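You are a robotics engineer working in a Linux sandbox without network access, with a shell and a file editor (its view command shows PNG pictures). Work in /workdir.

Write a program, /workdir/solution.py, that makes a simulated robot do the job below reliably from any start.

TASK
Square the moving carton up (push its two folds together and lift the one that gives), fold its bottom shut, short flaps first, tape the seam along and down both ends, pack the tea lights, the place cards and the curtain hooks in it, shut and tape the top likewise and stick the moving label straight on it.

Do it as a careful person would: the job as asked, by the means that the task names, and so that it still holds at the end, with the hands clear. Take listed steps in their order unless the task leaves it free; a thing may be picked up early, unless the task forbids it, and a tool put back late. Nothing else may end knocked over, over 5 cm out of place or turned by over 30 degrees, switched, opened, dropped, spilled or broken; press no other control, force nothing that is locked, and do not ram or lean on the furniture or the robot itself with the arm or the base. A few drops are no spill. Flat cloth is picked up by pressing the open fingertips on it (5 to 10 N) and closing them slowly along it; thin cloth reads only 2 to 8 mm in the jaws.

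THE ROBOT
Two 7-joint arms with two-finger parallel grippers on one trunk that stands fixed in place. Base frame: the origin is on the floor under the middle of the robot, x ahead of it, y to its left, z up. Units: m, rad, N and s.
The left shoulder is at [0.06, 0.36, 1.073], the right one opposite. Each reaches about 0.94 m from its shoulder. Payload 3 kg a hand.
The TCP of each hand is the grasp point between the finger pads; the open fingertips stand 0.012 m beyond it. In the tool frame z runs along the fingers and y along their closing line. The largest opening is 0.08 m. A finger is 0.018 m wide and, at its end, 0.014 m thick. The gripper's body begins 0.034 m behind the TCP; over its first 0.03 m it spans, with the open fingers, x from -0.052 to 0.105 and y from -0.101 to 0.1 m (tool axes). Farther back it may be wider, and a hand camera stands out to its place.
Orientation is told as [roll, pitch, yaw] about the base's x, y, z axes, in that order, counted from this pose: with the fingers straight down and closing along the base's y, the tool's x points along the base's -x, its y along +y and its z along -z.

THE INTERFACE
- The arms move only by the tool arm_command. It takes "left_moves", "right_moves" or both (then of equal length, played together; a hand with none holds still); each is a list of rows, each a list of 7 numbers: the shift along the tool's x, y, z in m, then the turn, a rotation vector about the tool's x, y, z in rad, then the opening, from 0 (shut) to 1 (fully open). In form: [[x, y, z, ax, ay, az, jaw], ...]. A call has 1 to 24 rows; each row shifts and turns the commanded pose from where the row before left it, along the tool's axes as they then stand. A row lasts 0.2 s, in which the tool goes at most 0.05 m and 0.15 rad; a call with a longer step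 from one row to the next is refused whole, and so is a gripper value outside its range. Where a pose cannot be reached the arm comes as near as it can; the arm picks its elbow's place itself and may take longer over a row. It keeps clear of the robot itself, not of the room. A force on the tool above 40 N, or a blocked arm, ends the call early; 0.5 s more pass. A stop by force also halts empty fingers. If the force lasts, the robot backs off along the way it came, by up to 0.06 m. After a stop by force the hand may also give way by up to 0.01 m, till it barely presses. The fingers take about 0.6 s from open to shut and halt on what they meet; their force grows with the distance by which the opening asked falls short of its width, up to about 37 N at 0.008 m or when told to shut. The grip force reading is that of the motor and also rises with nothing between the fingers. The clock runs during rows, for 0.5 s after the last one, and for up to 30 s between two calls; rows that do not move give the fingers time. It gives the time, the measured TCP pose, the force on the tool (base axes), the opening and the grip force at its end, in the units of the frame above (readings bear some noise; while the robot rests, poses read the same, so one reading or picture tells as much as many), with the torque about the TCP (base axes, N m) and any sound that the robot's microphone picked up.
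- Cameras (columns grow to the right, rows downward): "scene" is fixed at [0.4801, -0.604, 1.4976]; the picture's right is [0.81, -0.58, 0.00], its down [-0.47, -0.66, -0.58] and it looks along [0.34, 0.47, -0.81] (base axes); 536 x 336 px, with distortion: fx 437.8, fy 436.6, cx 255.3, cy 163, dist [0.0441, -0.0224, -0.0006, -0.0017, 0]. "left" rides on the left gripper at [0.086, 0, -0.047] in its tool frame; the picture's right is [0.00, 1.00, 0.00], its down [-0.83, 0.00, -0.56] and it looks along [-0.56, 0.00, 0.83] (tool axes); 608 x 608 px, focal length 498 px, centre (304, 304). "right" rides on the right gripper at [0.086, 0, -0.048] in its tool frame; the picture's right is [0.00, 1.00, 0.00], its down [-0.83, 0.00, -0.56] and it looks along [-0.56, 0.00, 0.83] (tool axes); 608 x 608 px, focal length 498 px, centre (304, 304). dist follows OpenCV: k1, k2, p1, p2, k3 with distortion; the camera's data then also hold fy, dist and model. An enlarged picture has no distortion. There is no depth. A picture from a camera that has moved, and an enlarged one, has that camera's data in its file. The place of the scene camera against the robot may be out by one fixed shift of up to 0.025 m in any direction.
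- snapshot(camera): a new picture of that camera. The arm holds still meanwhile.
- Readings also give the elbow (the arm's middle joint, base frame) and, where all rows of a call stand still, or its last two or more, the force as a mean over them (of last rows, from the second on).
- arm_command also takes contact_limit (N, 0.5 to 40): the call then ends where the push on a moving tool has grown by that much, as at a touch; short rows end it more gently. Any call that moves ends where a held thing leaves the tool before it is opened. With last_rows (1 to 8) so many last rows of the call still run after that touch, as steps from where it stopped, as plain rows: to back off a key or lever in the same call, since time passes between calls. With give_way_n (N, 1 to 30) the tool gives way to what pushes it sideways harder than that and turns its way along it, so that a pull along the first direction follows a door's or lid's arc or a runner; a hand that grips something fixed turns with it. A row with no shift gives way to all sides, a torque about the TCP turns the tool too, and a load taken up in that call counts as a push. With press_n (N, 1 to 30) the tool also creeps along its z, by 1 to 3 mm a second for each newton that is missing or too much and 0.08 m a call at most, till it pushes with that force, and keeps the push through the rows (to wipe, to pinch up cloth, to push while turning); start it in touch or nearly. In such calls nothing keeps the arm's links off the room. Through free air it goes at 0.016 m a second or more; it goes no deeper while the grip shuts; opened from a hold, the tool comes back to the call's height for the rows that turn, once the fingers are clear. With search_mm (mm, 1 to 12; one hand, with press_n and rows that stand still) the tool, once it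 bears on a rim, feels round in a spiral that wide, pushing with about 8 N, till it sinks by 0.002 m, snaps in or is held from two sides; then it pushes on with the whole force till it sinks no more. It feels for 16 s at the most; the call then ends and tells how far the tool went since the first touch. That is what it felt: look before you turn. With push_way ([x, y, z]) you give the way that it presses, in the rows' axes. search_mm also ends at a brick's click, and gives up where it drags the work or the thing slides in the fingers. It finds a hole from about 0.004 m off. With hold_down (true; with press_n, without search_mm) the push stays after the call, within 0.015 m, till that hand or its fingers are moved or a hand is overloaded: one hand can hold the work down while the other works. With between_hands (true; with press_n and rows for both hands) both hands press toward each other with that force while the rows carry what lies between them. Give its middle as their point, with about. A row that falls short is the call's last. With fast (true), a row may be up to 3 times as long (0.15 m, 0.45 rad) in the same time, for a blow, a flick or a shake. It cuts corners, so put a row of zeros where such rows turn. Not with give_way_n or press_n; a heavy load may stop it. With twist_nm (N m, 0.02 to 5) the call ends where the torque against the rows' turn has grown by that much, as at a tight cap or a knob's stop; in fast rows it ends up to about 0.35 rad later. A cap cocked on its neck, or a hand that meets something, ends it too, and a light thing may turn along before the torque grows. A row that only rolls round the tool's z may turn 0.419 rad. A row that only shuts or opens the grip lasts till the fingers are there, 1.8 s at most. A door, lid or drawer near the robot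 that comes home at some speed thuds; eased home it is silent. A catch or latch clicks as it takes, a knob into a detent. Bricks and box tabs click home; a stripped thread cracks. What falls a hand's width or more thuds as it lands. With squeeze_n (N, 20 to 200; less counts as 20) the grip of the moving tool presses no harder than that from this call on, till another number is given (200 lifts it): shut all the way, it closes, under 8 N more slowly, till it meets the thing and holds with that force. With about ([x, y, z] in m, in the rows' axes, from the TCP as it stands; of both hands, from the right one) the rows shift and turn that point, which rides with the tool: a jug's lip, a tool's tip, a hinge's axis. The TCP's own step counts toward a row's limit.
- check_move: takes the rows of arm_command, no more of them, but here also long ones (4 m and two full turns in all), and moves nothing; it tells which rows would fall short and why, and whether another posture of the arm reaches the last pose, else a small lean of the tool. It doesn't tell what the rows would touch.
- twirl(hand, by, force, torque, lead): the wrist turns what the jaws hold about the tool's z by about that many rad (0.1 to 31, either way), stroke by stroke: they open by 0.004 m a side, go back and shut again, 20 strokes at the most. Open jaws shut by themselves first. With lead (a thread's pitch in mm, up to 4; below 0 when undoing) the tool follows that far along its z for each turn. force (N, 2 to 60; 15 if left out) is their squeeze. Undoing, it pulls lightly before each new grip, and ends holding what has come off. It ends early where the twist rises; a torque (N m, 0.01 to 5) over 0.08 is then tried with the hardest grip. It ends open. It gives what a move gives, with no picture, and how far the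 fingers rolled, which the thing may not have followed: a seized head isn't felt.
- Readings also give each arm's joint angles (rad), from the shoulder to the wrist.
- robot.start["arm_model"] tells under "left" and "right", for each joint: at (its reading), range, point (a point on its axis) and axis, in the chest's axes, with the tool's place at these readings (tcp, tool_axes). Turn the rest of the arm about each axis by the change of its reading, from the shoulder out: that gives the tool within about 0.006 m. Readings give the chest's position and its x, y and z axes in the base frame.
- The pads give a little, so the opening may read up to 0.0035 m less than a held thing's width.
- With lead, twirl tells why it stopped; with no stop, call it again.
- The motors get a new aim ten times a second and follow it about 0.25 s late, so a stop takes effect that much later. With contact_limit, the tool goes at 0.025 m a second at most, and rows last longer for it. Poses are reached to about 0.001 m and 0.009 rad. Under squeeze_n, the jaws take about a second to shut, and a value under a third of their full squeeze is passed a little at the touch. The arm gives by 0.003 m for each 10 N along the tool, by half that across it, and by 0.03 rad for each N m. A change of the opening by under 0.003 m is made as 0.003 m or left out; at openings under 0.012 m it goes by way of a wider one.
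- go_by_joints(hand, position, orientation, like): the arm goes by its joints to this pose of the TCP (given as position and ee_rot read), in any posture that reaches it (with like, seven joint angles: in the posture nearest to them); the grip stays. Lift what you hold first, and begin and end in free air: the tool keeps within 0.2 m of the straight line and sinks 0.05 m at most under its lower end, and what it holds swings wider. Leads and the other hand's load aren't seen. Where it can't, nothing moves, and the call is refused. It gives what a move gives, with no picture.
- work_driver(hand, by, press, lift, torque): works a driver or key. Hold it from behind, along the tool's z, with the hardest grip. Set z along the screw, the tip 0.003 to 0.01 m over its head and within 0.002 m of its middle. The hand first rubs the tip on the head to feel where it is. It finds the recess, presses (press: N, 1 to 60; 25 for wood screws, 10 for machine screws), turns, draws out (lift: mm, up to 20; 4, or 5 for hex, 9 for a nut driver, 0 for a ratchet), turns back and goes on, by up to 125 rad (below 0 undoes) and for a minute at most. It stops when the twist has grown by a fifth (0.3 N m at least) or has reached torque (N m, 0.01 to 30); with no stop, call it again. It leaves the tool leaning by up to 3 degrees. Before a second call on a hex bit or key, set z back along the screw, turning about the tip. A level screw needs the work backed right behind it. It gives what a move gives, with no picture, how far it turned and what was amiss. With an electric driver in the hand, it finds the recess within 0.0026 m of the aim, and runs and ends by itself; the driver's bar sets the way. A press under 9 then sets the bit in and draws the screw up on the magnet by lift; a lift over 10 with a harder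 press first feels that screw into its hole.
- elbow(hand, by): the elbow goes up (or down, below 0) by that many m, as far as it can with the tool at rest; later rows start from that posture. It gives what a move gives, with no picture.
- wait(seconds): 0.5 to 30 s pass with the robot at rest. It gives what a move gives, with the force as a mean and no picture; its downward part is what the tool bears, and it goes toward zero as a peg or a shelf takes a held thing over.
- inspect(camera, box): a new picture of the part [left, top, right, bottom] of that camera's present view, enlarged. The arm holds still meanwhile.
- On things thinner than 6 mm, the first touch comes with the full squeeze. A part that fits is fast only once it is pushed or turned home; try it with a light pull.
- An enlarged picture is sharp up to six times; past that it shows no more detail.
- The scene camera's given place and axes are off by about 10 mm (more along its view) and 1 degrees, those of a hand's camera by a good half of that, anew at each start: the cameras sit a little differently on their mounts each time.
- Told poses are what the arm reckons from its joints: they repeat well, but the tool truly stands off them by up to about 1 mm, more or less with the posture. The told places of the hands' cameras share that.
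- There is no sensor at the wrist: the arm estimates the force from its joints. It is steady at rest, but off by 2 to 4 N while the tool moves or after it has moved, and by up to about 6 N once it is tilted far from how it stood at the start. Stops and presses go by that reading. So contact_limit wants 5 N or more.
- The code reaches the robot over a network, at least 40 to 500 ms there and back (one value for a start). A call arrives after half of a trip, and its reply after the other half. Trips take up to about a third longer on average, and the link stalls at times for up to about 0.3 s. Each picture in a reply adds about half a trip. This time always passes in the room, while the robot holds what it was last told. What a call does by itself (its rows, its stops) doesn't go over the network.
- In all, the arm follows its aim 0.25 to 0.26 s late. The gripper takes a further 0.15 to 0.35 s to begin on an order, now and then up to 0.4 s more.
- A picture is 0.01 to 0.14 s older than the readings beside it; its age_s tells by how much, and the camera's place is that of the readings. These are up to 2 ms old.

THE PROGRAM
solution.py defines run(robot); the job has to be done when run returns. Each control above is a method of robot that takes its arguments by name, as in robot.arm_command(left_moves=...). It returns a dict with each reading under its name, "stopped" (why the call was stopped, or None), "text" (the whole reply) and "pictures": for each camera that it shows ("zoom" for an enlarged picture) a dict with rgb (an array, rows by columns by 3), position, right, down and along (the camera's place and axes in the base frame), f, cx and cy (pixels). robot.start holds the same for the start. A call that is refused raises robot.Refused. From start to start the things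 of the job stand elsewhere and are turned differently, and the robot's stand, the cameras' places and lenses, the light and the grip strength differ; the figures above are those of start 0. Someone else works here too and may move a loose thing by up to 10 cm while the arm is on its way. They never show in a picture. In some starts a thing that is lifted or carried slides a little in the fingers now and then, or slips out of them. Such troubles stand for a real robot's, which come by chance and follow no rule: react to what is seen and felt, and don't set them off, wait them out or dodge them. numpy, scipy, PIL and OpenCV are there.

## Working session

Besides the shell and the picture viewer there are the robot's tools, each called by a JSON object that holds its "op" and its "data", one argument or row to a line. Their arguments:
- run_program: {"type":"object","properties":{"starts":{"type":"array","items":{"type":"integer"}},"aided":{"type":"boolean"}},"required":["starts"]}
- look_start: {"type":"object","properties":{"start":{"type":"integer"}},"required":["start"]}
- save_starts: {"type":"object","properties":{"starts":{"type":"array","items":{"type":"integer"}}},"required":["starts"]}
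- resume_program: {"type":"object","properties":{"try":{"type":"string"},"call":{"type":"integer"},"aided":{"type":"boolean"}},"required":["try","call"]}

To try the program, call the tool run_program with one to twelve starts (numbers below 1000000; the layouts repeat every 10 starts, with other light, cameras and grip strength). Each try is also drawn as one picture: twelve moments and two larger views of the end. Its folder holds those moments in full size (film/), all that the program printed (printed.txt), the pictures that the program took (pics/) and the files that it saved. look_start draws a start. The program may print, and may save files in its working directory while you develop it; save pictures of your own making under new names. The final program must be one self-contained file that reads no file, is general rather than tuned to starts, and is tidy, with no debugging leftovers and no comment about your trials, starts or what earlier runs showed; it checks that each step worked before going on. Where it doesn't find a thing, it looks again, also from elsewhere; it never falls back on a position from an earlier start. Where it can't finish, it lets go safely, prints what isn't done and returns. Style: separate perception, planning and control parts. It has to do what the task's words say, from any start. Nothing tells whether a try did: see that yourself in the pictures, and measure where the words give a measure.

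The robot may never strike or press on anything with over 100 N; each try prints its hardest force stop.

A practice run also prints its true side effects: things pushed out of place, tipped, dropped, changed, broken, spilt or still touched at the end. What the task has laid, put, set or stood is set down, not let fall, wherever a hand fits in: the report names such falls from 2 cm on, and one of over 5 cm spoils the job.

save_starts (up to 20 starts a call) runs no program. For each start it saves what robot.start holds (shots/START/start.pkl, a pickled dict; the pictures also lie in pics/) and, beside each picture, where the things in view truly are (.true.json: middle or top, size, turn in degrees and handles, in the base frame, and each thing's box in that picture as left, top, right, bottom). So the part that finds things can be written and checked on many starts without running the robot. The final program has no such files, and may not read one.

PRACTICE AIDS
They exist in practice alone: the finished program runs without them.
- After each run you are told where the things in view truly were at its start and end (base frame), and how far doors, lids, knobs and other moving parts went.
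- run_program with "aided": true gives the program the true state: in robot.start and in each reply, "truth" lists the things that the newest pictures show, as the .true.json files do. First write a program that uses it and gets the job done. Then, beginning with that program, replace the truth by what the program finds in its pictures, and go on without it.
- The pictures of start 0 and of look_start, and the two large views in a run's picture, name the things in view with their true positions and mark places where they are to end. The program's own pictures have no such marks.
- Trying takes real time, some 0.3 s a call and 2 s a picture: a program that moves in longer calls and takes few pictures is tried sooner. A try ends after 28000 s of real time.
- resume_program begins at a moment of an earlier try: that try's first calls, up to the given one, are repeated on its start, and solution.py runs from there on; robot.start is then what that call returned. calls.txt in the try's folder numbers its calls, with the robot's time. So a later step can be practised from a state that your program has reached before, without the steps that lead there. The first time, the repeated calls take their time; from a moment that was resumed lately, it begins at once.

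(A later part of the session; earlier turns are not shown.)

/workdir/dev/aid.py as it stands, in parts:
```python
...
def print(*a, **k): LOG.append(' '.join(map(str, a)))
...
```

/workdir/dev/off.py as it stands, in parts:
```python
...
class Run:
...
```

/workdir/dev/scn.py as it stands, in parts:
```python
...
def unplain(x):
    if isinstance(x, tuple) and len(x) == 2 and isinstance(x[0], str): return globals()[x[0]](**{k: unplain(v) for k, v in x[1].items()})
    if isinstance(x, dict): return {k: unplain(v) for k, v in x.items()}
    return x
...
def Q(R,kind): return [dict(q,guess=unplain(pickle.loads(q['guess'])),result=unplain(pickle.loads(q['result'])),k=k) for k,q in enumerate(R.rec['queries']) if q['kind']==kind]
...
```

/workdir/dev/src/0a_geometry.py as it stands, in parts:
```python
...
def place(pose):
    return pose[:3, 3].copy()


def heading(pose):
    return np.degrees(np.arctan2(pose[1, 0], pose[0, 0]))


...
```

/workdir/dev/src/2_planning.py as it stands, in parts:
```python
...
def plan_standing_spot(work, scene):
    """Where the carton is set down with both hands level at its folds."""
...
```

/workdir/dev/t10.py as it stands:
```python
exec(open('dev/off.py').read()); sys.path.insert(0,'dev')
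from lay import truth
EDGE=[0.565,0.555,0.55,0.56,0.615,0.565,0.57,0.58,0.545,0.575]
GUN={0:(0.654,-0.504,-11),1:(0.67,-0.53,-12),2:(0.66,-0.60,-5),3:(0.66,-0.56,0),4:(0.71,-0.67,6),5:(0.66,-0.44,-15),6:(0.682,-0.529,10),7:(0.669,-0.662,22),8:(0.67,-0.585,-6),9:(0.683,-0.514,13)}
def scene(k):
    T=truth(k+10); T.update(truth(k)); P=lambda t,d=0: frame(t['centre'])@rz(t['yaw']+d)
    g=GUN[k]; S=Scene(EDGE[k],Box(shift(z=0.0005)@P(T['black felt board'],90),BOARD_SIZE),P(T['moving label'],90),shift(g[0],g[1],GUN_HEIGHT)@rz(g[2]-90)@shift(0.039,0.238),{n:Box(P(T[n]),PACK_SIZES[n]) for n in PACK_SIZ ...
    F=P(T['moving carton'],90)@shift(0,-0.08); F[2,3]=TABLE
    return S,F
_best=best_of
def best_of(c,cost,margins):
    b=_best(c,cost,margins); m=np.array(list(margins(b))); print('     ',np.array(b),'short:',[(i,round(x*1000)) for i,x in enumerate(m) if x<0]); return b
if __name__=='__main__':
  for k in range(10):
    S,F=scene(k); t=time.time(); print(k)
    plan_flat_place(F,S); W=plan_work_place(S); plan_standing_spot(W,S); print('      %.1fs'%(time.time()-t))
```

```bash
cd /workdir; grep -v "^   #" runs/082_start60/log.txt | cut -c1-150; grep "gap" runs/082_start6[05]/log.txt | cut -c14-120
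```

```text
== 0 look round (call 0, 0 s)
  scene edge 0.557 flat (1 0 0.5) gun (2 3 1.0) label (-0 1 -0.2) (0 1 -0.1) (-1 0 -0.2) (-0 1 -0.3)
== 1 make room for the carton (call 19, 56 s)
  flat carton p12,13 r0.12 s0.82 moved (0 -0 0.0) err (1 -0 0.5)
  tape gun p14 r0.12 s0.71 moved (-0 -0 -0.4) err (1 3 0.7)
  tape gun p15 r0.12 s0.67 moved (3 6 1.6) err (2 5 1.6)
  flat carton p16,17 r0.12 s0.82 moved (0 0 -0.0) err (1 0 0.5)
  flat carton p18,19 r0.12 s0.76 moved (3 3 -0.1) err (2 -0 0.4)
== 2 square the carton up (call 50, 115 s)
  flat carton p20,21 r0.01 s0.51 moved (-5 -2 -0.1) err (-3 -2 0.3)
  carton p22,23 s0.61 (0.658 -0.260 0.871|51) moved (-2 0 -0.4) c100 [-1  2  0  0] err (-0 1 -0.4) c-0 [-1, 1, 0, 0] tilt 90
== 3 bring the carton to the working place (call 72, 180 s)
  carton p24,25 s0.61 (0.668 -0.221 0.871|-5) moved (8 -1 0.1) c93 [-1 -1 -1  1] err (1 -2 0.1) c-0 [0, 0, 0, 1] tilt 90
== 4 fold the far short bottom flap (call 81, 201 s)
  carton p26,27 s0.59 (0.675 -0.228 0.871|-5) moved (6 -7 -0.0) c87 [-1 59  2 -2] err (1 1 0.0) c-1 [0, 0, 1, 0] tilt 90
== 5 fold the near short bottom flap (call 89, 245 s)
  carton p28,29 s0.59 (0.667 -0.234 0.871|-4) moved (-7 -5 0.7) c89 [57 59  1 -2] err (2 1 0.7) c-1 [0, 0, 1, 0] tilt 90
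== 6 catch the short bottom flaps under a long one (call 97, 289 s)
  carton p30 s0.62 (0.655 -0.243 0.871|-4) moved (-12 -9 0.6) c93 [90 90  0 -1] err (2 -0 -0.7) c+1 [-2, -2, 0, 1] tilt 90
  carton p31,32 s0.58 (0.649 -0.261 0.871|-4) moved (-6 -18 -0.1) c91 [86 86 37 -1] err (0 -1 0.3) c-0 [-2, 2, -1, 0] tilt 90
== 7 fold the long bottom flaps (call 110, 347 s)
  carton p33,34 s0.60 (0.659 -0.220 0.871|-5) moved (-1 -0 0.3) c91 [86 86 37  0] err (1 -0 0.3) c-0 [-2, 2, -1, 0] tilt 90
  carton p35,36 s0.60 (0.658 -0.222 0.871|-4) moved (-1 -1 0.3) c91 [86 86 49 47] err (-1 1 -0.4) c-1 [-2, -2, -3, -2] tilt 90
== 8 tape the bottom (call 131, 425 s)
  tape gun p37 r0.12 s0.69 moved (-1 -1 -0.5) err (1 4 1.1)
  held gun p38 s0.63 [ 0.  -0.3 -7.7] -2.1 true [ 0.  -2.6 -8.2] -2.1
  carton p39 s0.61 (0.658 -0.224 0.871|-5) moved (0 -2 -0.1) c92 [86 86 46 48] err (-0 -1 -0.5) c+0 [-2, -2, -6, -1] tilt 90
  carton p40 s0.61 (0.658 -0.222 0.871|-5) moved (0 2 -0.4) c91 [90 90 90 90] err (2 0 0.1) c-1 [0, 0, 0, 0] tilt 90
  carton p41 s0.52 (0.659 -0.222 0.871|-6) moved (1 -0 -0.6) c92 [90 90 90 90] err (1 -0 -1.5) c+0 [0, 0, 0, 0] tilt 90
  tape p42 r0.01 s0.69 moved (-16 1 1.3) 
== 9 lay the tape gun aside (call 176, 549 s)
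  tape gun p43 r0.12 s0.69 moved (5 6 1.3) err (2 5 1.3)
== 10 turn the carton over (call 185, 569 s)
  carton p44,45 s0.54 (0.659 -0.221 0.871|-4) moved (-0 1 1.8) c91 [90 90 90 90] err (1 1 0.2) c-1 [0, 0, 0, 0] tilt 90
  carton p46,47 s0.65 (0.662 -0.219 0.793|-4) moved (2 1 0.7) c88 [-1 -1 -1  3] err (1 -0 -0.3) c-0 [0, '', -2, 1] tilt 89
== 11 spread the long flaps (call 205, 621 s)
  place cards p48 r0.12 s0.80 moved (0 0 -0.0) err (-1 1 -0.2)
  curtain hooks p48 r0.12 s0.76 moved (-0 0 0.1) err (-1 1 -0.1)
  tea lights p48 r0.12 s0.74 moved (-0 1 -0.2) err (-0 2 -0.3)
  carton p49,50 s0.64 (0.662 -0.219 0.793|-4) moved (-1 0 -0.0) c88 [-1 -1 -1  3] err (0 -0 -0.3) c-0 [0, '', -2, 1] tilt 89
  carton p51,52 s0.71 (0.661 -0.218 0.793|-4) moved (-0 0 0.4) c88 [ -1  -1 -32 -27] err (1 0 0.1) c-0 [0, '', -1, 1] tilt 89
== 12 pack the tea lights (call 218, 651 s)
  place cards p53 r0.12 s0.80 moved (0 -0 0.0) err (-1 1 -0.2)
  curtain hooks p53 r0.12 s0.75 moved (0 -0 0.1) err (-1 1 -0.0)
  tea lights p53 r0.12 s0.74 moved (0 -0 -0.2) err (-0 1 -0.6)
  tea lights p54 r0.06 s0.72 moved (2 -2 0.6) err (1 -1 0.0)
  tea lights p55 r0.04 s0.60 moved (-0 -0 0.5) err (1 -1 0.5)
  carton p56,57 s0.70 (0.666 -0.220 0.793|-3) moved (5 -2 0.6) c88 [ -1  -2 -32 -27] err (2 0 0.7) c-0 [0, '', -1, 0] tilt 89
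  tea lights p58,59 r0.03 s0.75 moved (-2 10 0.9) err (0 0 0.6)
== 13 pack the place cards (call 239, 705 s)
  curtain hooks p60 r0.12 s0.77 moved (-0 0 -0.1) err (-1 1 -0.1)
  place cards p60 r0.12 s0.80 moved (0 0 -0.0) err (-1 1 -0.2)
  place cards p61 r0.06 s0.78 moved (2 -2 0.0) err (1 -2 -0.2)
  place cards p62 r0.04 s0.70 moved (1 0 0.7) err (2 -2 0.5)
  carton p63,64 s0.68 (0.666 -0.220 0.793|-3) moved (-0 0 -0.0) c88 [ -1  -2 -33 -27] err (1 -0 0.7) c-0 [-1, '', -2, 0] tilt 89
  place cards p65,66 r0.03 s0.71 moved (2 17 0.1) err (-2 -3 -0.3)
== 14 pack the curtain hooks (call 260, 758 s)
  curtain hooks p67 r0.12 s0.77 moved (0 -0 -0.0) err (-0 1 -0.2)
  curtain hooks p68 r0.06 s0.75 moved (-0 -1 0.0) err (-1 -1 -0.2)
  curtain hooks p69 r0.04 s0.55 moved (-0 -1 -0.6) err (-0 -2 -0.7)
  curtain hooks p70 r0.06 s0.75 moved (2 -1 0.3) err (1 -1 0.1)
  curtain hooks p71 r0.04 s0.64 moved (1 -1 0.1) err (1 -2 0.2)
  carton p72,73 s0.67 (0.666 -0.220 0.793|-3) moved (-0 0 0.1) c88 [ -1  -2 -32 -27] err (1 -0 0.8) c-1 [0, '', -1, 1] tilt 89
  curtain hooks p74,75 r0.03 s0.79 moved (3 1 -0.5) err (-0 -0 -0.7)
== 15 fold the far short top flap (call 293, 835 s)
  carton p76,77 s0.70 (0.667 -0.219 0.793|-3) moved (1 0 0.2) c88 [ -1  60 -32 -28] err (0 0 -0.0) c-0 [0, '', -1, 0] tilt 89
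== 16 fold the near short top flap (call 301, 878 s)
  carton p78,79 s0.71 (0.663 -0.219 0.793|-4) moved (-4 1 -0.6) c88 [ 59  60 -31 -28] err (1 1 0.4) c-0 [1, '', 0, 0] tilt 90
== 17 catch the short top flaps under a long one (call 309, 921 s)
  carton p80 s0.65 (0.662 -0.218 0.793|-4) moved (-1 0 -0.0) c88 [ 90  90 -30 -29] err (-0 1 0.4) c+0 [-3, -3, 0, 0] tilt 90
  carton p81,82 s0.66 (0.663 -0.219 0.793|-4) moved (0 -1 -0.1) c88 [ 86  86  39 -27] err (0 0 0.3) c-0 [2, '', 0, 0] tilt 90
== 18 fold the long top flaps (call 323, 982 s)
  carton p83,84 s0.67 (0.663 -0.219 0.793|-4) moved (-0 -0 -0.0) c87 [86 86 54 50] err (1 0 0.3) c-1 [-2, '', 1, 0] tilt 90
== 19 tape the top (call 336, 1042 s)
  tape gun p85 r0.12 s0.66 moved (1 1 0.6) err (4 6 1.9)
  held gun p86 s0.64 [ 0.  -0.9 -2.6] -0.3 true [ 0.  -2.2 -2.8] -0.1
  carton p87 s0.71 (0.662 -0.220 0.793|-4) moved (-0 -0 -0.1) c88 [86 86 54 50] err (1 -0 0.2) c-0 [-2, -2, 1, 0] tilt 90
  carton p88 s0.62 (0.663 -0.218 0.793|-4) moved (1 1 -0.2) c88 [90 90 90 90] err (1 1 0.0) c-0 [0, 0, 0, 0] tilt 90
  carton p89 s0.58 (0.663 -0.218 0.793|-4) moved (1 1 -0.1) c89 [90 90 90 90] err (-2 2 -1.1) c+1 [0, 0, 0, 1] tilt 90
  tape p90 r0.01 s0.62 moved (-14 -0 0.9) 
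== 20 put the tape gun back (call 381, 1166 s)
  tape gun p91 r0.12 s0.70 moved (4 4 1.0) err (1 3 0.7)
== 21 stick the label on (call 390, 1186 s)
  carton p92,93 s0.52 (0.665 -0.219 0.793|-3) moved (2 -1 0.9) c88 [90 90 90 90] err (0 1 -0.2) c-1 [0, '', 0, 0] tilt 90
  label p94 r0.10 s0.83 moved (-0 -1 -0.1) err (-0 -0 -0.3)
   !! #399 the fingers missed the label ['take:1507', 'peel_label:1905', 'label:1935'] [ 0.6  0.9 -0.4  1.7 -0.6 -0.  -0.6] [ 1.2 -0.8 -1.   2.1 -0.6 
Could not stick the label on: the fingers missed the label
  carton p95,96 s0.52 (0.665 -0.219 0.793|-3) moved (-0 -0 0.2) c88 [90 90 90 90] err (-0 0 -0.0) c-0 [0, '', 0, 1] tilt 90
  carton p97,98 s0.52 (0.666 -0.219 0.793|-3) moved (1 0 -0.3) c88 [90 90 90 90] err (0 1 -0.3) c-0 [0, '', 0, 1] tilt 90
  label p99 r0.10 s0.81 moved (1 -0 -0.3) err (-1 -0 0.4)
   !! #417 the fingers missed the label ['take:1507', 'peel_label:1905', 'label:1935'] [ 0.6  0.9 -0.4  1.7 -0.5 -0.  -0.7] [ 1.1 -0.8 -0.9  2.1 -0.5 
Could not stick the label on: the fingers missed the label
  carton p100,101 s0.53 (0.665 -0.219 0.793|-3) moved (-1 -0 0.3) c88 [90 90 90 90] err (-0 0 0.0) c-0 [0, '', 0, 1] tilt 90
  carton p102,103 s0.51 (0.665 -0.219 0.793|-3) moved (1 0 -0.3) c88 [90 90 90 90] err (0 1 -0.2) c-1 [0, '', 0, 1] tilt 90
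  label p104 r0.10 s0.81 moved (-0 0 0.2) err (-0 -0 -0.4)
   !! #435 the fingers missed the label ['take:1507', 'peel_label:1905', 'label:1935'] [ 0.6  0.9 -0.4  1.7 -0.4 -0.1 -0.7] [ 1.1 -0.7 -0.9  2.1 -0.5 
Could not stick the label on: the fingers missed the label
   !! #436 the left hand fell short by 0.010 m and 2 degrees ['grip:1337', 'recover:1450'] [ 0.6  0.9 -0.4  1.7 -0.4 -0.1 -0.7] [ 1.1 -0.7 -0.9  2.1 -
  carton p105,106 s0.52 (0.665 -0.219 0.793|-3) moved (-0 -0 0.2) c88 [90 90 90 90] err (-0 0 -0.1) c-0 [0, '', 0, 1] tilt 90
  carton p107,108 s0.52 (0.665 -0.219 0.793|-3) moved (0 0 -0.3) c88 [90 90 90 90] err (0 1 -0.3) c-1 [0, '', 0, 1] tilt 90
  label p109 r0.10 s0.82 moved (1 -0 0.1) err (-1 0 -0.3)
   !! #452 the fingers missed the label ['take:1507', 'peel_label:1905', 'label:1935'] [ 0.6  0.9 -0.4  1.7 -0.3 -0.1 -0.8] [ 1.  -0.7 -0.9  2.1 -0.4 
Could not stick the label on: the fingers missed the label
t60/log.txt:   #29 take:1507  gap 0.0218 
t60/log.txt:   #74 keep_at_work:1602  gap 0.0032 
t60/log.txt:   #112 keep_at_work:1602  gap 0.0032 
t60/log.txt:   #137 take:1507  gap 0.0218 
t60/log.txt:   #227 take:1507  gap 0.0419 
t60/log.txt:   #248 take:1507  gap 0.0516 
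t60/log.txt:   #268 take:1507  gap 0.0465 
t60/log.txt:   #281 take:1507  gap 0.0447 
t60/log.txt:   #342 take:1507  r F[-5  0  6] e[0 0 1] gap 0.0218 
t60/log.txt:   #399 take:1507  l F[-2  1  3] e[2 0 5] gap 0.0029 
t60/log.txt:   #417 take:1507  l F[-1  2  3] e[1 0 7] gap 0.0034 
t60/log.txt:   #435 take:1507  l F[-6  6  5] e[-1  0  6] gap 0.0027 
t60/log.txt:   #452 take:1507  l F[-3  4  8] e[1 0 7] gap 0.0030 
t65/log.txt:   #29 take:1507  gap 0.0219 
t65/log.txt:   #73 keep_at_work:1602  gap 0.0032 
t65/log.txt:   #98 keep_at_work:1602  gap 0.0032 
t65/log.txt:   #119 keep_at_work:1602  gap 0.0032 
t65/log.txt:   #144 take:1507  gap 0.0219 
t65/log.txt:   #220 take:1507  gap 0.0418 
t65/log.txt:   #246 take:1507  gap 0.0416 
t65/log.txt:   #347 take:1507  gap 0.0219 
t65/log.txt:   #404 take:1507  l F[ 1  1 11] e[2 0 8] gap 0.0032 
t65/log.txt:   #421 take:1507  gap 0.0080 
t65/log.txt:   #439 take:1507  l F[2 3 9] e[2 0 6] gap 0.0040 
t65/log.txt:   #457 take:1507  gap 0.0074 
```

```bash
cd /workdir; sed -n '/== 12/,/== 15/p' runs/082_start65/log.txt | cut -c1-170; sed -n '/== 1 /,$p' runs/082_start66/log.txt | cut -c1-250 | head -50; grep -h "flat carton.*r0.01" runs/082*/log.txt; python3 dev/show.py 420 4 082_start66 f0 f1 f2 f3 f4 f5 f6 f7
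```

```text
== 12 pack the tea lights (call 237, 689 s)
  place cards p57 r0.12 s0.81 moved (0 -0 -0.0) err (0 0 -0.4)
  curtain hooks p57 r0.12 s0.77 moved (0 -0 -0.1) err (0 -1 -0.4)
  tea lights p57 r0.12 s0.75 moved (-0 2 0.3) err (-1 0 0.0)
  tea lights p58 r0.06 s0.73 moved (-2 1 0.2) err (-3 1 0.2)
   #246 take:1507  gap 0.0416 
  tea lights p59 r0.04 s0.61 moved (-0 0 0.9) err (-2 1 1.1)
  carton p60,61 s0.74 (0.662 -0.226 0.793|-6) moved (3 -3 -0.1) c90 [  0  -1 -29 -30] err (-1 -2 -0.6) c+0 [0, '', -1, 0] tilt 90
  tea lights p62,63 r0.03 s0.70 moved (-2 -5 -2.3) err (-0 -1 -2.9)
== 13 pack the place cards (call 258, 741 s)
  curtain hooks p64 r0.12 s0.78 moved (-0 -0 -0.0) err (-0 -1 -0.4)
  place cards p64 r0.12 s0.81 moved (-0 0 -0.0) err (-0 0 -0.4)
  place cards p65 r0.06 s0.79 moved (1 -1 0.0) err (1 -1 -0.4)
   #265 pick:1847  TOUCH 
   !! #265 something is in the way of the hand ['lower:1317', 'pick:1847', 'bring_near:1859'] [-0.5  0.8  0.7  2.  -1.   0.6 -0.7] [ 1.  -0.7 -0.9  2.1 -0.4  1.4 -0.7]
Could not pack the place cards: something is in the way of the hand
  carton p66,67 s0.73 (0.662 -0.226 0.793|-6) moved (-0 -0 0.0) c90 [  0  -1 -29 -30] err (-1 -2 -0.6) c+0 [0, '', -1, 0] tilt 90
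  place cards p68,69 r0.03 s0.54 moved (-8 7 0.2) err (-24 -404 -3.4)
== 14 pack the curtain hooks (call 278, 780 s)
  curtain hooks p70 r0.12 s0.76 moved (0 0 -0.0) err (0 -1 -0.5)
  curtain hooks p71 r0.06 s0.76 moved (1 -1 0.0) err (1 -1 -0.4)
   #285 pick:1847  TOUCH 
   !! #285 something is in the way of the hand ['lower:1317', 'pick:1847', 'bring_near:1859'] [-0.7  1.2  1.   1.7 -0.9  0.5 -1. ] [ 1.  -0.7 -0.9  2.1 -0.4  1.4 -0.7]
Could not pack the curtain hooks: something is in the way of the hand
  carton p72,73 s0.72 (0.662 -0.226 0.793|-6) moved (0 0 0.1) c90 [ -1  -1 -26 -30] err (-1 -2 -0.5) c+0 [-1, '', 1, 0] tilt 90
  curtain hooks p74,75 r0.03 s0.52 moved (-22 2 -0.1) err (-99 -457 -13.7)
== 15 fold the far short top flap (call 298, 818 s)
== 1 make room for the carton (call 19, 52 s)
  flat carton p12,13 r0.12 s0.82 moved (0 -1 -0.1) err (1 -0 -0.6)
  tape gun p14 r0.12 s0.69 moved (-0 0 -0.1) err (-0 4 0.8)
   #29 take:1507  gap 0.0218 
  tape gun p15 r0.12 s0.65 moved (0 7 2.3) err (0 7 2.2)
  flat carton p16,17 r0.12 s0.81 moved (-0 0 0.1) err (1 0 -0.5)
   #43 drag_flat:1531  r F[-1  1  9] e[0 0 0] 
   #44 drag_flat:1533  r F[4 1 8] e[0 0 0] 
  flat carton p18,19 r0.12 s0.83 moved (8 2 -0.4) err (1 0 0.1)
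== 2 square the carton up (call 50, 111 s)
  flat carton p20,21 r0.01 s0.52 moved (-5 -3 -0.4) err (-4 -3 -0.3)
   #55 pinch_flat:1560  l F[-11  22   6] e[-1  9 -1] r F[  8 -21   0] e[  2 -13   4] 
   !! #57 the arm stopped: stopped in row 5 (left hand): the force on the tool passed its limit at 40 N (the readings are from after the stop); the commanded po ['pinch_flat:1562', 'square_up:1586'] [ 0.4  0.8  0.3  1.8 -0.4  0.5 -0.3] [ 0.5  1.  -0.
Could not square the carton up: the arm stopped: stopped in row 5 (left hand): the force on the tool passed its limit at 40 N (the readings are from after the stop); the commanded pose is now the measured one
   !! #58 the arm stopped: stopped in row 1 (left hand): the force on the tool passed its limit at 40 N (the readings are from after the stop); the commanded po ['grip:1337', 'recover:1450'] [ 0.4  0.8  0.3  1.8 -0.4  0.5 -0.3] [ 0.5  1.  -0.9  1.6  
  flat carton p22,23 r0.12 s0.81 moved (3 -5 -0.3) err (1 1 -0.2)
  tape gun p24 r0.12 s0.69 moved (-1 -2 -0.9) err (-0 5 1.4)
   #72 take:1507  gap 0.0218 
  tape gun p25 r0.12 s0.66 moved (-2 5 0.9) err (-1 5 1.1)
  flat carton p26,27 r0.12 s0.83 moved (0 -0 -0.0) err (1 0 -0.2)
  flat carton p28,29 r0.01 s0.53 moved (-5 -2 0.1) err (-5 -2 -0.1)
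   #89 pinch_flat:1560  l F[-12  22   7] e[-1  9  0] r F[  9 -20   1] e[  2 -13   4] 
   #91 pinch_flat:1562  l F[-4  8  1] e[0 3 0] r F[ 2 -5  2] e[ 0 -4  1] 
   #95 open_and_stand:1569  l F[-7 11  1] e[-1  6  1] r F[  8 -11  -1] e[ 2 -8  1] 
   #96 open_and_stand:1573  l F[-5  9  1] e[-1  5  0] r F[ 7 -9 -3] e[ 2 -8  1] 
   !! #97 the left hand fell short by 0.058 m and 18 degrees ['open_and_stand:1574', 'square_up:1587'] [-0.2  1.7  1.2  1.5 -1.5 -0.3 -0.2] [-0.1  0.9 -0.3  1.4  1.3  2.1  0.7]
   #97 open_and_stand:1574  l F[-5  7  0] e[0 0 0] r F[ 6 -8 -2] e[ 16  21 -29] 
Could not square the carton up: the left hand fell short by 0.058 m and 18 degrees
   #98 recover:1450  l F[-3  7  1] e[0 0 0] r F[ 5 -8 -2] e[ 16  21 -30] 
   #99 recover:1451  l F[ 2 -4  1] e[ 1 -4  0] r F[ 2  1 -2] e[ 15  26 -30] 
   !! #100 the right hand fell short by 0.042 m and 14 degrees ['grip:1337', 'recover:1450'] [-0.3  1.6  1.1  1.6 -1.3 -0.4 -0.3] [-0.1  0.9 -0.3  1.4  1.3  2.1  0.7]
   #100 recover:1450  l F[ 2 -4  1] e[ 1 -3  0] 
   #101 recover:1455  l F[ 1 -4  1] e[ 2 -4  1] 
   #102 recover:1455  l F[ 1 -5  2] e[ 2 -4  1] 
  flat carton p30,31 r0.12 s0.26 NOTSEEN err (17 6 5.8)
  flat carton p32,33 r0.12 s0.37 NOTSEEN err (17 6 5.8)
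  flat carton p34,35 r0.12 s0.35 NOTSEEN err (17 6 5.8)
Could not square the carton up: the flat carton cannot be seen
  flat carton p36,37 r0.12 s0.28 NOTSEEN err (17 6 5.8)
  flat carton p38,39 r0.12 s0.33 NOTSEEN err (17 6 5.8)
  flat carton p40,41 r0.12 s0.36 NOTSEEN err (17 6 5.8)
Could not square the carton up: the flat carton cannot be seen
  flat carton p20,21 r0.01 s0.51 moved (-5 -2 -0.1) err (-3 -2 0.3)
  flat carton p20,21 r0.01 s0.56 moved (-5 2 0.7) err (-4 1 0.8)
  flat carton p20,21 r0.01 s0.52 moved (-5 -3 -0.4) err (-4 -3 -0.3)
  flat carton p28,29 r0.01 s0.53 moved (-5 -2 0.1) err (-5 -2 -0.1)
/workdir/runs/082_start66 (1680, 524)
```

```bash
cd /workdir; export OMP_NUM_THREADS=1 OPENBLAS_NUM_THREADS=1; sed -n '/== 1 /,/== 2/p' runs/080_start56/log.txt | cut -c1-150; cat > dev/t40.py <<'E'
exec(open('dev/scn.py').read())
R=Run('082_start66')
for q in R.rec['queries']:
    if q.get('name')=='flat carton' and q['found'] is not None: e=R.log[q['views'][0]]['reply']; print(q['views'],place(q['found']),round(heading(q['found'])),np.round(e['left_joint angles'],1),np.round(e['right_joint angles'],1))
R=Run('080_start56')
for q in Q(R,'flat'): e=R.log[q['views'][-1]]['reply']; print(q['views'],place(q['result']),round(heading(q['result'])),np.round(e['left_joint angles'],1),np.round(e['right_joint angles'],1))
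st=pickle.loads(Run('082_start66').rec['states'][2][1]); print(place(st['work']),heading(st['work']),place(st['standing_spot']),heading(st['standing_spot']))
st=pickle.loads(R.rec['states'][2][1]); S=unplain(st['scene']); print(place(st['work']),heading(st['work']),S.table_edge); sp=plan_standing_spot(st['work'],S); print(place(sp),heading(sp))
E
python3 dev/t40.py; cat dev/ik.py | head -40
```

```text
== 1 square the carton up (call 16, 20 s)
  flat (0.748 -0.225 0.740|23) guess (0.748 -0.225 0.740|23)
  gun (0.923 -0.526 0.769|-80) guess (0.923 -0.526 0.769|-80)
  flat (0.748 -0.225 0.740|23) guess (0.748 -0.225 0.740|23)
   #32 drag_flat:958  r F[-3 -1  9] e[0 0 0] 
   #33 drag_flat:960  r F[2 0 8] e[0 0 0] 
  flat (0.676 -0.244 0.740|18) guess (0.668 -0.245 0.740|18)
   #40 square_up:982  l F[-10  21   7] e[0 9 0] r F[  6 -18   0] e[  2 -12   3] 
   #42 square_up:983  l F[-2  8  2] e[0 3 0] r F[ 1 -4  2] e[ 0 -3  2] 
   #45 square_up:986  l F[-9  8  1] e[ 0  6 -1] r F[ 10 -12  -3] e[ 2 -7  1] 
   #46 square_up:989  l F[-7  7  0] e[ 0  7 -1] r F[ 10 -12  -3] e[ 2 -7  1] 
   #47 square_up:990  l F[-4  8  0] e[2 6 0] r F[ 5 -9 -3] e[ 0 -7 -1] 
   #48 square_up:991  l F[-2  6  0] e[ 3  7 -1] r F[ 4 -9 -1] e[ 0 -6  0] 
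   #49 square_up:992  l F[-2  5  4] e[4 7 0] r F[ 5 -8  4] e[ 0 -6  2] 
   #50 square_up:993  l F[-2 -6  2] e[0 1 0] 
  carton (0.667 -0.280 0.871|50) off [-2  2] corner 100 [0, 0, 0, 0] tilt 90
== 2 turn the carton to the working place (call 56, 112 s)
[12, 13] [ 0.749 -0.225  0.74 ] 22 [ 0.1  0.3  0.6  1.7 -0.2  1.  -0.2] [ 0.6 -0.  -0.7  2.1  0.1  1.  -1.2]
[16, 17] [ 0.749 -0.225  0.74 ] 22 [ 0.1  0.3  0.6  1.7 -0.2  1.  -0.3] [ 0.4 -0.  -0.6  2.1  0.1  1.  -1.2]
[18, 19] [ 0.647 -0.243  0.74 ] 22 [ 0.2  0.1  0.5  2.  -0.   0.9 -0.2] [ 0.8 -0.6 -1.   2.4 -0.4  1.  -0.8]
[20, 21] [ 0.642 -0.246  0.74 ] 22 [ 0.3  0.8  0.3  1.9 -0.3  0.4 -0.3] [ 0.5  1.1 -0.8  1.5  1.   1.1  0.5]
[22, 23] [ 0.65  -0.248  0.74 ] 22 [ 0.2  0.1  0.5  2.  -0.   0.9 -0.2] [ 0.8 -0.6 -1.   2.4 -0.4  1.  -0.8]
[26, 27] [ 0.651 -0.248  0.74 ] 22 [ 0.2  0.1  0.5  2.  -0.   0.9 -0.2] [ 0.7 -0.5 -0.9  2.4 -0.3  1.  -1. ]
[28, 29] [ 0.645 -0.25   0.74 ] 22 [ 0.3  0.8  0.3  1.8 -0.3  0.4 -0.4] [ 0.4  1.  -0.7  1.5  0.9  1.1  0.5]
[0, 1, 2, 3, 4, 5, 6, 7, 8, 9] [ 0.748 -0.225  0.74 ] 23 [ 0.  -0.   0.2  2.   0.2  1.  -0.8] [-0.  -0.  -0.3  2.   0.2  1.1 -1.4]
[10, 11] [ 0.748 -0.225  0.74 ] 23 [ 0.3  0.4  0.4  1.5 -0.1  1.2 -0.3] [ 0.1 -0.  -0.2  2.   0.1  1.1 -1.1]
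[13, 14] [ 0.748 -0.225  0.74 ] 23 [ 0.3  0.4  0.4  1.5 -0.1  1.2 -0.3] [-0.  -0.  -0.1  2.   0.1  1.1 -1.1]
[15, 16] [ 0.676 -0.244  0.74 ] 18 [ 0.3  0.2  0.4  1.7 -0.1  1.2 -0.2] [-0.  -0.2 -0.1  2.2  0.   1.1 -1.1]
[ 0.66 -0.22  0.74] -5.0 [ 0.66 -0.28  0.74] 0.0
[ 0.67 -0.17  0.74] -5.0 0.579
[ 0.67 -0.28  0.74] 0.0
import math
exec(open('/workdir/dev/t10.py').read().split("_best=")[0]); exec(open('/workdir/dev/kin.py').read())
_s=pickle.load(open('/workdir/shots/0/start.pkl','rb')); K={h:Kin(_s['arm_model'][h],np.array([0,0,1.073])) for h in HANDS}
def nat(h,M):
    S=[q for q in K[h].all(M[:3,3],M[:3,:3],n=24) if K[h].fk(q)[2][3][2]>1.05 and q[1]>-1.2 and abs(q[0])<1.6]
    if not S: return 'none'
    mar=lambda q:np.minimum(q-K[h].lo,K[h].hi-q).min()
    q=max(S,key=mar); return '%s lim %.2f elbow %s n=%d'%(np.round(q,1),mar(q),np.round(K[h].fk(q)[2][3],2),len(S))
```

View /workdir/v/a.png

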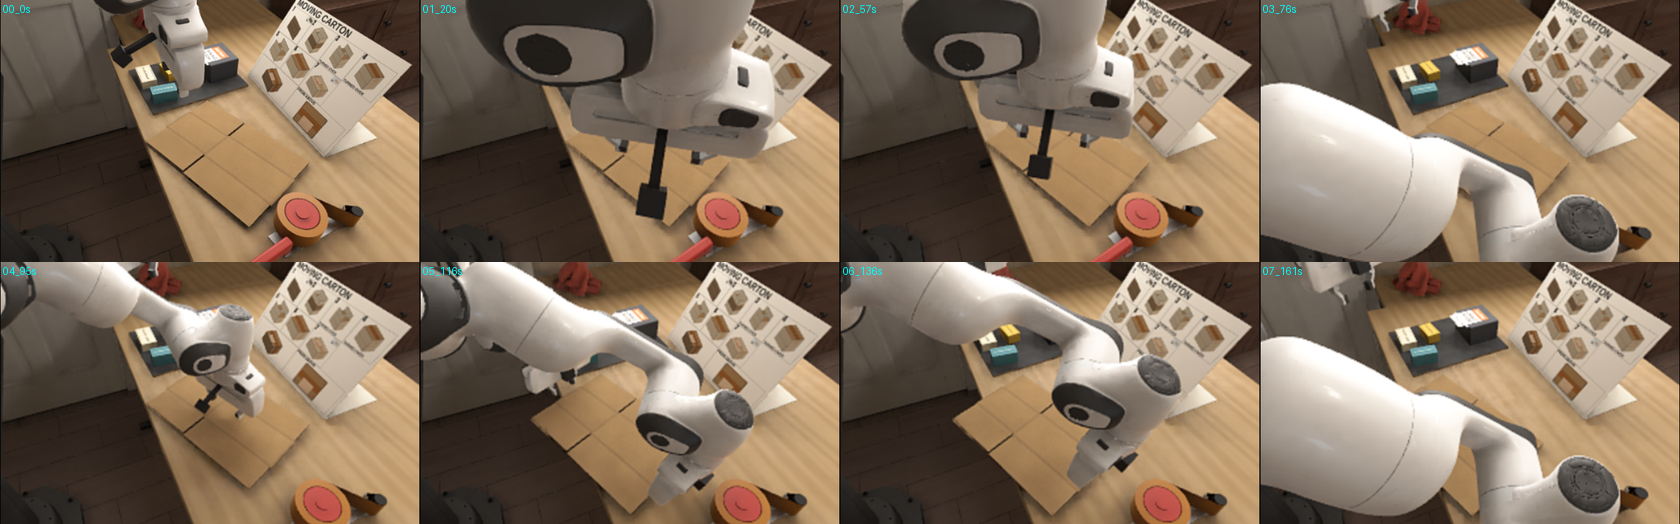

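```bash
cd /workdir && ls dev/src && wc -l dev/src/* && ls runs | tail -15
```

```text
0a_geometry.py
0b_models.py
1a_views.py
1b_finders.py
2_planning.py
3_control.py
4_job.py
  139 dev/src/0a_geometry.py
  129 dev/src/0b_models.py
  265 dev/src/1a_views.py
  259 dev/src/1b_finders.py
  417 dev/src/2_planning.py
  150 dev/src/3_control.py
  585 dev/src/4_job.py
 1944 total
080_start54
080_start55
080_start56
080_start58
081_start50
082_start60
082_start61
082_start62
082_start63
082_start64
082_start65
082_start66
082_start67
082_start68
082_start69
```

```bash
cd /workdir && cat dev/src/0a_geometry.py dev/src/0b_models.py
```

```text
"""Erect a moving carton, tape its bottom, pack it, tape its top and label it.

Parts: geometry, perception (what is where), planning (hand poses for each
step), control (arm motion) and the job, which looks, acts and checks in turn.
Lengths are in m and angles in degrees; poses are 4 x 4 matrices in the base frame.
"""
import itertools
from contextlib import suppress
from dataclasses import dataclass, replace
from functools import cached_property, lru_cache, partial

import cv2
import numpy as np
from numpy.linalg import inv, norm
from scipy.optimize import least_squares
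from scipy.spatial.transform import Rotation


class Trouble(Exception):
    """A step did not go as planned."""


# ---------------------------------------------------------------------------
# Geometry
# ---------------------------------------------------------------------------

X, Y, Z = np.eye(3)
HANDS = ('left', 'right')
SIDE = {'left': 1, 'right': -1}


def sin(degrees):
    return np.sin(np.radians(degrees))


def cos(degrees):
    return np.cos(np.radians(degrees))


def wrap(degrees, period=360):
    return (degrees + period / 2) % period - period / 2


def unit(vector):
    vector = np.asarray(vector, float)
    return vector / norm(vector, axis=-1, keepdims=True)


def frame(origin=(0, 0, 0), axes=np.eye(3)):
    pose = np.eye(4)
    pose[:3, :3], pose[:3, 3] = axes, origin
    return pose


def shift(x=0.0, y=0.0, z=0.0):
    return frame((x, y, z))


def rx(degrees):
    c, s = cos(degrees), sin(degrees)
    return frame(axes=[[1, 0, 0], [0, c, -s], [0, s, c]])


def ry(degrees):
    c, s = cos(degrees), sin(degrees)
    return frame(axes=[[c, 0, s], [0, 1, 0], [-s, 0, c]])


def rz(degrees):
    c, s = cos(degrees), sin(degrees)
    return frame(axes=[[c, -s, 0], [s, c, 0], [0, 0, 1]])


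def nudge(change):
    """The pose for a shift (m) followed by a rotation vector (degrees)."""
    return frame(change[:3], cv2.Rodrigues(np.radians(change[3:6]))[0])


def apply(pose, points):
    points = np.asarray(points, float)
    return (points.reshape(-1, 3) @ pose[:3, :3].T + pose[:3, 3]).reshape(points.shape)


def place(pose):
    return pose[:3, 3].copy()


def heading(pose):
    return np.degrees(np.arctan2(pose[1, 0], pose[0, 0]))


def turn_between(first, second):
    """The rotation vector (rad, in the first pose's axes) that leads to the second."""
    return Rotation.from_matrix(first[:3, :3].T @ second[:3, :3]).as_rotvec()


def apart(first, second):
    """The distance and the angle between two poses."""
    return norm(place(first) - place(second)), np.degrees(norm(turn_between(first, second)))


def between(first, second, share):
    turn = Rotation.from_rotvec(share * turn_between(first, second)).as_matrix()
    return frame(place(first) + share * (place(second) - place(first)), first[:3, :3] @ turn)


def pointing(along, camera_side):
    """Tool axes with the fingers along one direction and the camera toward the other."""
    z = unit(along)
    x = unit(camera_side - z * np.dot(camera_side, z))
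    return frame(axes=np.column_stack([x, np.cross(z, x), z]))


def span(first, last, step):
    """Evenly spaced values from first to last, at most step apart."""
    return np.linspace(first, last, int(np.ceil(abs(last - first) / step - 1e-9)) + 1)


@dataclass
class Box:
    pose: np.ndarray
    size: tuple

    def distance(self, points):
        """How far each point lies outside the box (below 0 inside)."""
        beyond = np.abs(apply(inv(self.pose), points)) - np.array(self.size) / 2
        return norm(np.maximum(beyond, 0), axis=-1) + np.minimum(beyond.max(axis=-1), 0)

    def corners(self):
        signs = np.array(list(itertools.product((-1, 1), repeat=3)))
        return apply(self.pose, signs * np.array(self.size) / 2)


def box_from(pose, x, y, z):
    """The box that covers these ranges in the axes of a pose."""
    ranges = np.array([x, y, z], float)
    return Box(pose @ frame(ranges.mean(axis=1)), tuple(np.abs(ranges[:, 1] - ranges[:, 0])))


# ---------------------------------------------------------------------------
# What the things and the hands measure
# ---------------------------------------------------------------------------

TABLE = 0.74
BOARD_SIZE = (0.35, 0.26, 0.009)
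BOARD_TOP = TABLE + BOARD_SIZE[2]
PACK_SIZES = {'tea lights': (0.082, 0.042, 0.042), 'place cards': (0.095, 0.052, 0.030),
              'curtain hooks': (0.075, 0.045, 0.034)}
PACK_COLOURS = {'tea lights': 'teal', 'place cards': 'white', 'curtain hooks': 'yellow'}
LABEL_SIZE = (0.114, 0.076)
LABEL_HEIGHT, LABEL_GAP = 0.824, 0.0001

# The carton: between the middles of its walls, and from the middle of a wall to its hinges.
LENGTH, WIDTH, FLAP, PLY = 0.223, 0.164, 0.080, 0.0035
LONG_HINGE, SHORT_HINGE, FACE = 0.051, 0.047, 0.049
STANDING, CLOSED = LONG_HINGE + FLAP, LONG_HINGE + PLY / 2
FLAT_WIDTH = 0.383
FLAPS = NEAR, FAR, LEFT, RIGHT = range(4)

# The tape gun, from the middle of its roller; it lies on its side, the handle toward -y.
ROLLER_RADIUS, ROLL_RADIUS, ROLL_CENTRE = 0.012, 0.0545, (-0.0625, -0.1065)
HANDLE = (-0.050, -0.028), (-0.297, -0.168), (-0.017, 0.017)
PLATE = (-0.081, -0.078), (-0.081, -0.184), (-0.024, -0.184), (-0.013, -0.050), (-0.002, -0.005), (-0.012, 0.001)
GRIP_SPOT, GUN_HEIGHT = (-0.039, -0.190), TABLE + 0.029

OPENING, TIP, FINGER = 0.08, 0.012, 0.009
SHOULDER = {hand: np.array([0.06, 0.36 * SIDE[hand], 1.073]) for hand in HANDS}
CAMERA = shift(0.086, 0, -0.047) @ ry(-34.26) @ rz(90)


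def hand_boxes(pose, gap, fingers=True):
    parts = [((-0.024, 0.024), (-0.101, 0.101), (-0.105, -0.034)),
             ((-0.052, 0.0), (-0.018, 0.018), (-0.080, -0.042)),
             ((0.0, 0.112), (-0.018, 0.018), (-0.080, -0.047)),
             ((-0.047, 0.047), (-0.047, 0.047), (-0.300, -0.105))]
    for side in (1, -1) if fingers else ():
        parts.append(((-FINGER, FINGER), (side * gap / 2, side * (gap / 2 + 0.014)), (-0.008, TIP)))
        parts.append(((-0.011, 0.011), (side * gap / 2, side * (gap / 2 + 0.024)), (-0.034, -0.008)))
    return [box_from(pose, *part) for part in parts]


def gun_boxes(pose):
    """Boxes that cover the handle, the roll and the head."""
    hub = pose @ shift(*ROLL_CENTRE)
    roll = [box_from(hub @ rz(turn), (-0.052, 0.052), (-0.0215, 0.0215), (-0.029, 0.024))
            for turn in (0, 45, 90, 135)]
    return [box_from(pose, *HANDLE), box_from(pose, (-0.05, 0.012), (-0.06, 0.012), (-0.029, 0.026)),
            Box(hub, (0.028, 0.028, 0.058)), *roll]


def feeder_box(label):
    return box_from(label, (-0.034, 0.086), (-0.060, 0.060), (BOARD_TOP - LABEL_HEIGHT, 0))


def label_box(label):
    return Box(label, (*LABEL_SIZE, 0.0004))


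@dataclass(frozen=True)
class Carton:
    """The opened carton: x runs along its seam and z toward the flaps called upper."""

    pose: np.ndarray
    corner: float = 90.0
    upper: tuple = (0.0, 0.0, 0.0, 0.0)
    lower: tuple = (0.0, 0.0, 0.0, 0.0)

    @property
    def face(self):
        """The middle of the plane in which the upper flaps are hinged."""
        return self.pose @ shift(z=FACE)

    @property
    def loose_flaps(self):
        """The upper flaps that are neither pressed flat nor caught under a long one."""
        free = FLAPS if max(self.upper[LEFT:]) < 25 else (LEFT, RIGHT)
        return [flap for flap in free if self.upper[flap] < 89]

    @property
    def top(self):
        """The middle of the outside of the shut upper flaps."""
        return self.pose @ shift(z=CLOSED)

    def folded(self, angles):
        return replace(self, upper=tuple(angles.get(flap, old) for flap, old in enumerate(self.upper)))

    def wall(self, flap):
        """A wall's middle, with x along it and y inward, and its length."""
        if flap in (NEAR, FAR):
            side = 1 if flap == FAR else -1
            return self.pose @ shift(side * LENGTH / 2) @ rz(self.corner + 90 - 90 * side), WIDTH
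        side = 1 if flap == LEFT else -1
        middle = side * WIDTH / 2 * np.array([cos(self.corner), sin(self.corner)])
        return self.pose @ shift(*middle) @ rz(90 + 90 * side), LENGTH

    def flap_box(self, flap, end=1):
        wall, length = self.wall(flap)
        hinge = SHORT_HINGE if flap in (NEAR, FAR) else LONG_HINGE
        angle = (self.upper if end > 0 else self.lower)[flap]
        half = length / 2 - (0.0055 if flap in (NEAR, FAR) else 0.0015)
        return box_from(wall @ shift(z=end * hinge) @ rx(-end * angle),
                        (-half, half), (-PLY / 2, PLY / 2), (0, end * FLAP))

    def boxes(self):
        walls = []
        for flap in FLAPS:
            wall, length = self.wall(flap)
            height = 2 * (SHORT_HINGE if flap in (NEAR, FAR) else LONG_HINGE)
            walls.append(Box(wall, (length + (-PLY if flap in (NEAR, FAR) else PLY), PLY, height)))
        return walls + [self.flap_box(flap, end) for end in (1, -1) for flap in FLAPS]


@dataclass
class Scene:
    """What lies on the table besides the carton."""

    table_edge: float
    board: Box
    label: np.ndarray
    gun: np.ndarray
    packs: dict

    def obstacles(self, without=None):
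        packs = [box for name, box in self.packs.items() if name != without]
        gun = [] if without == 'gun' else gun_boxes(self.gun)
        return [self.board, feeder_box(self.label), label_box(self.label), *gun, *packs]
```

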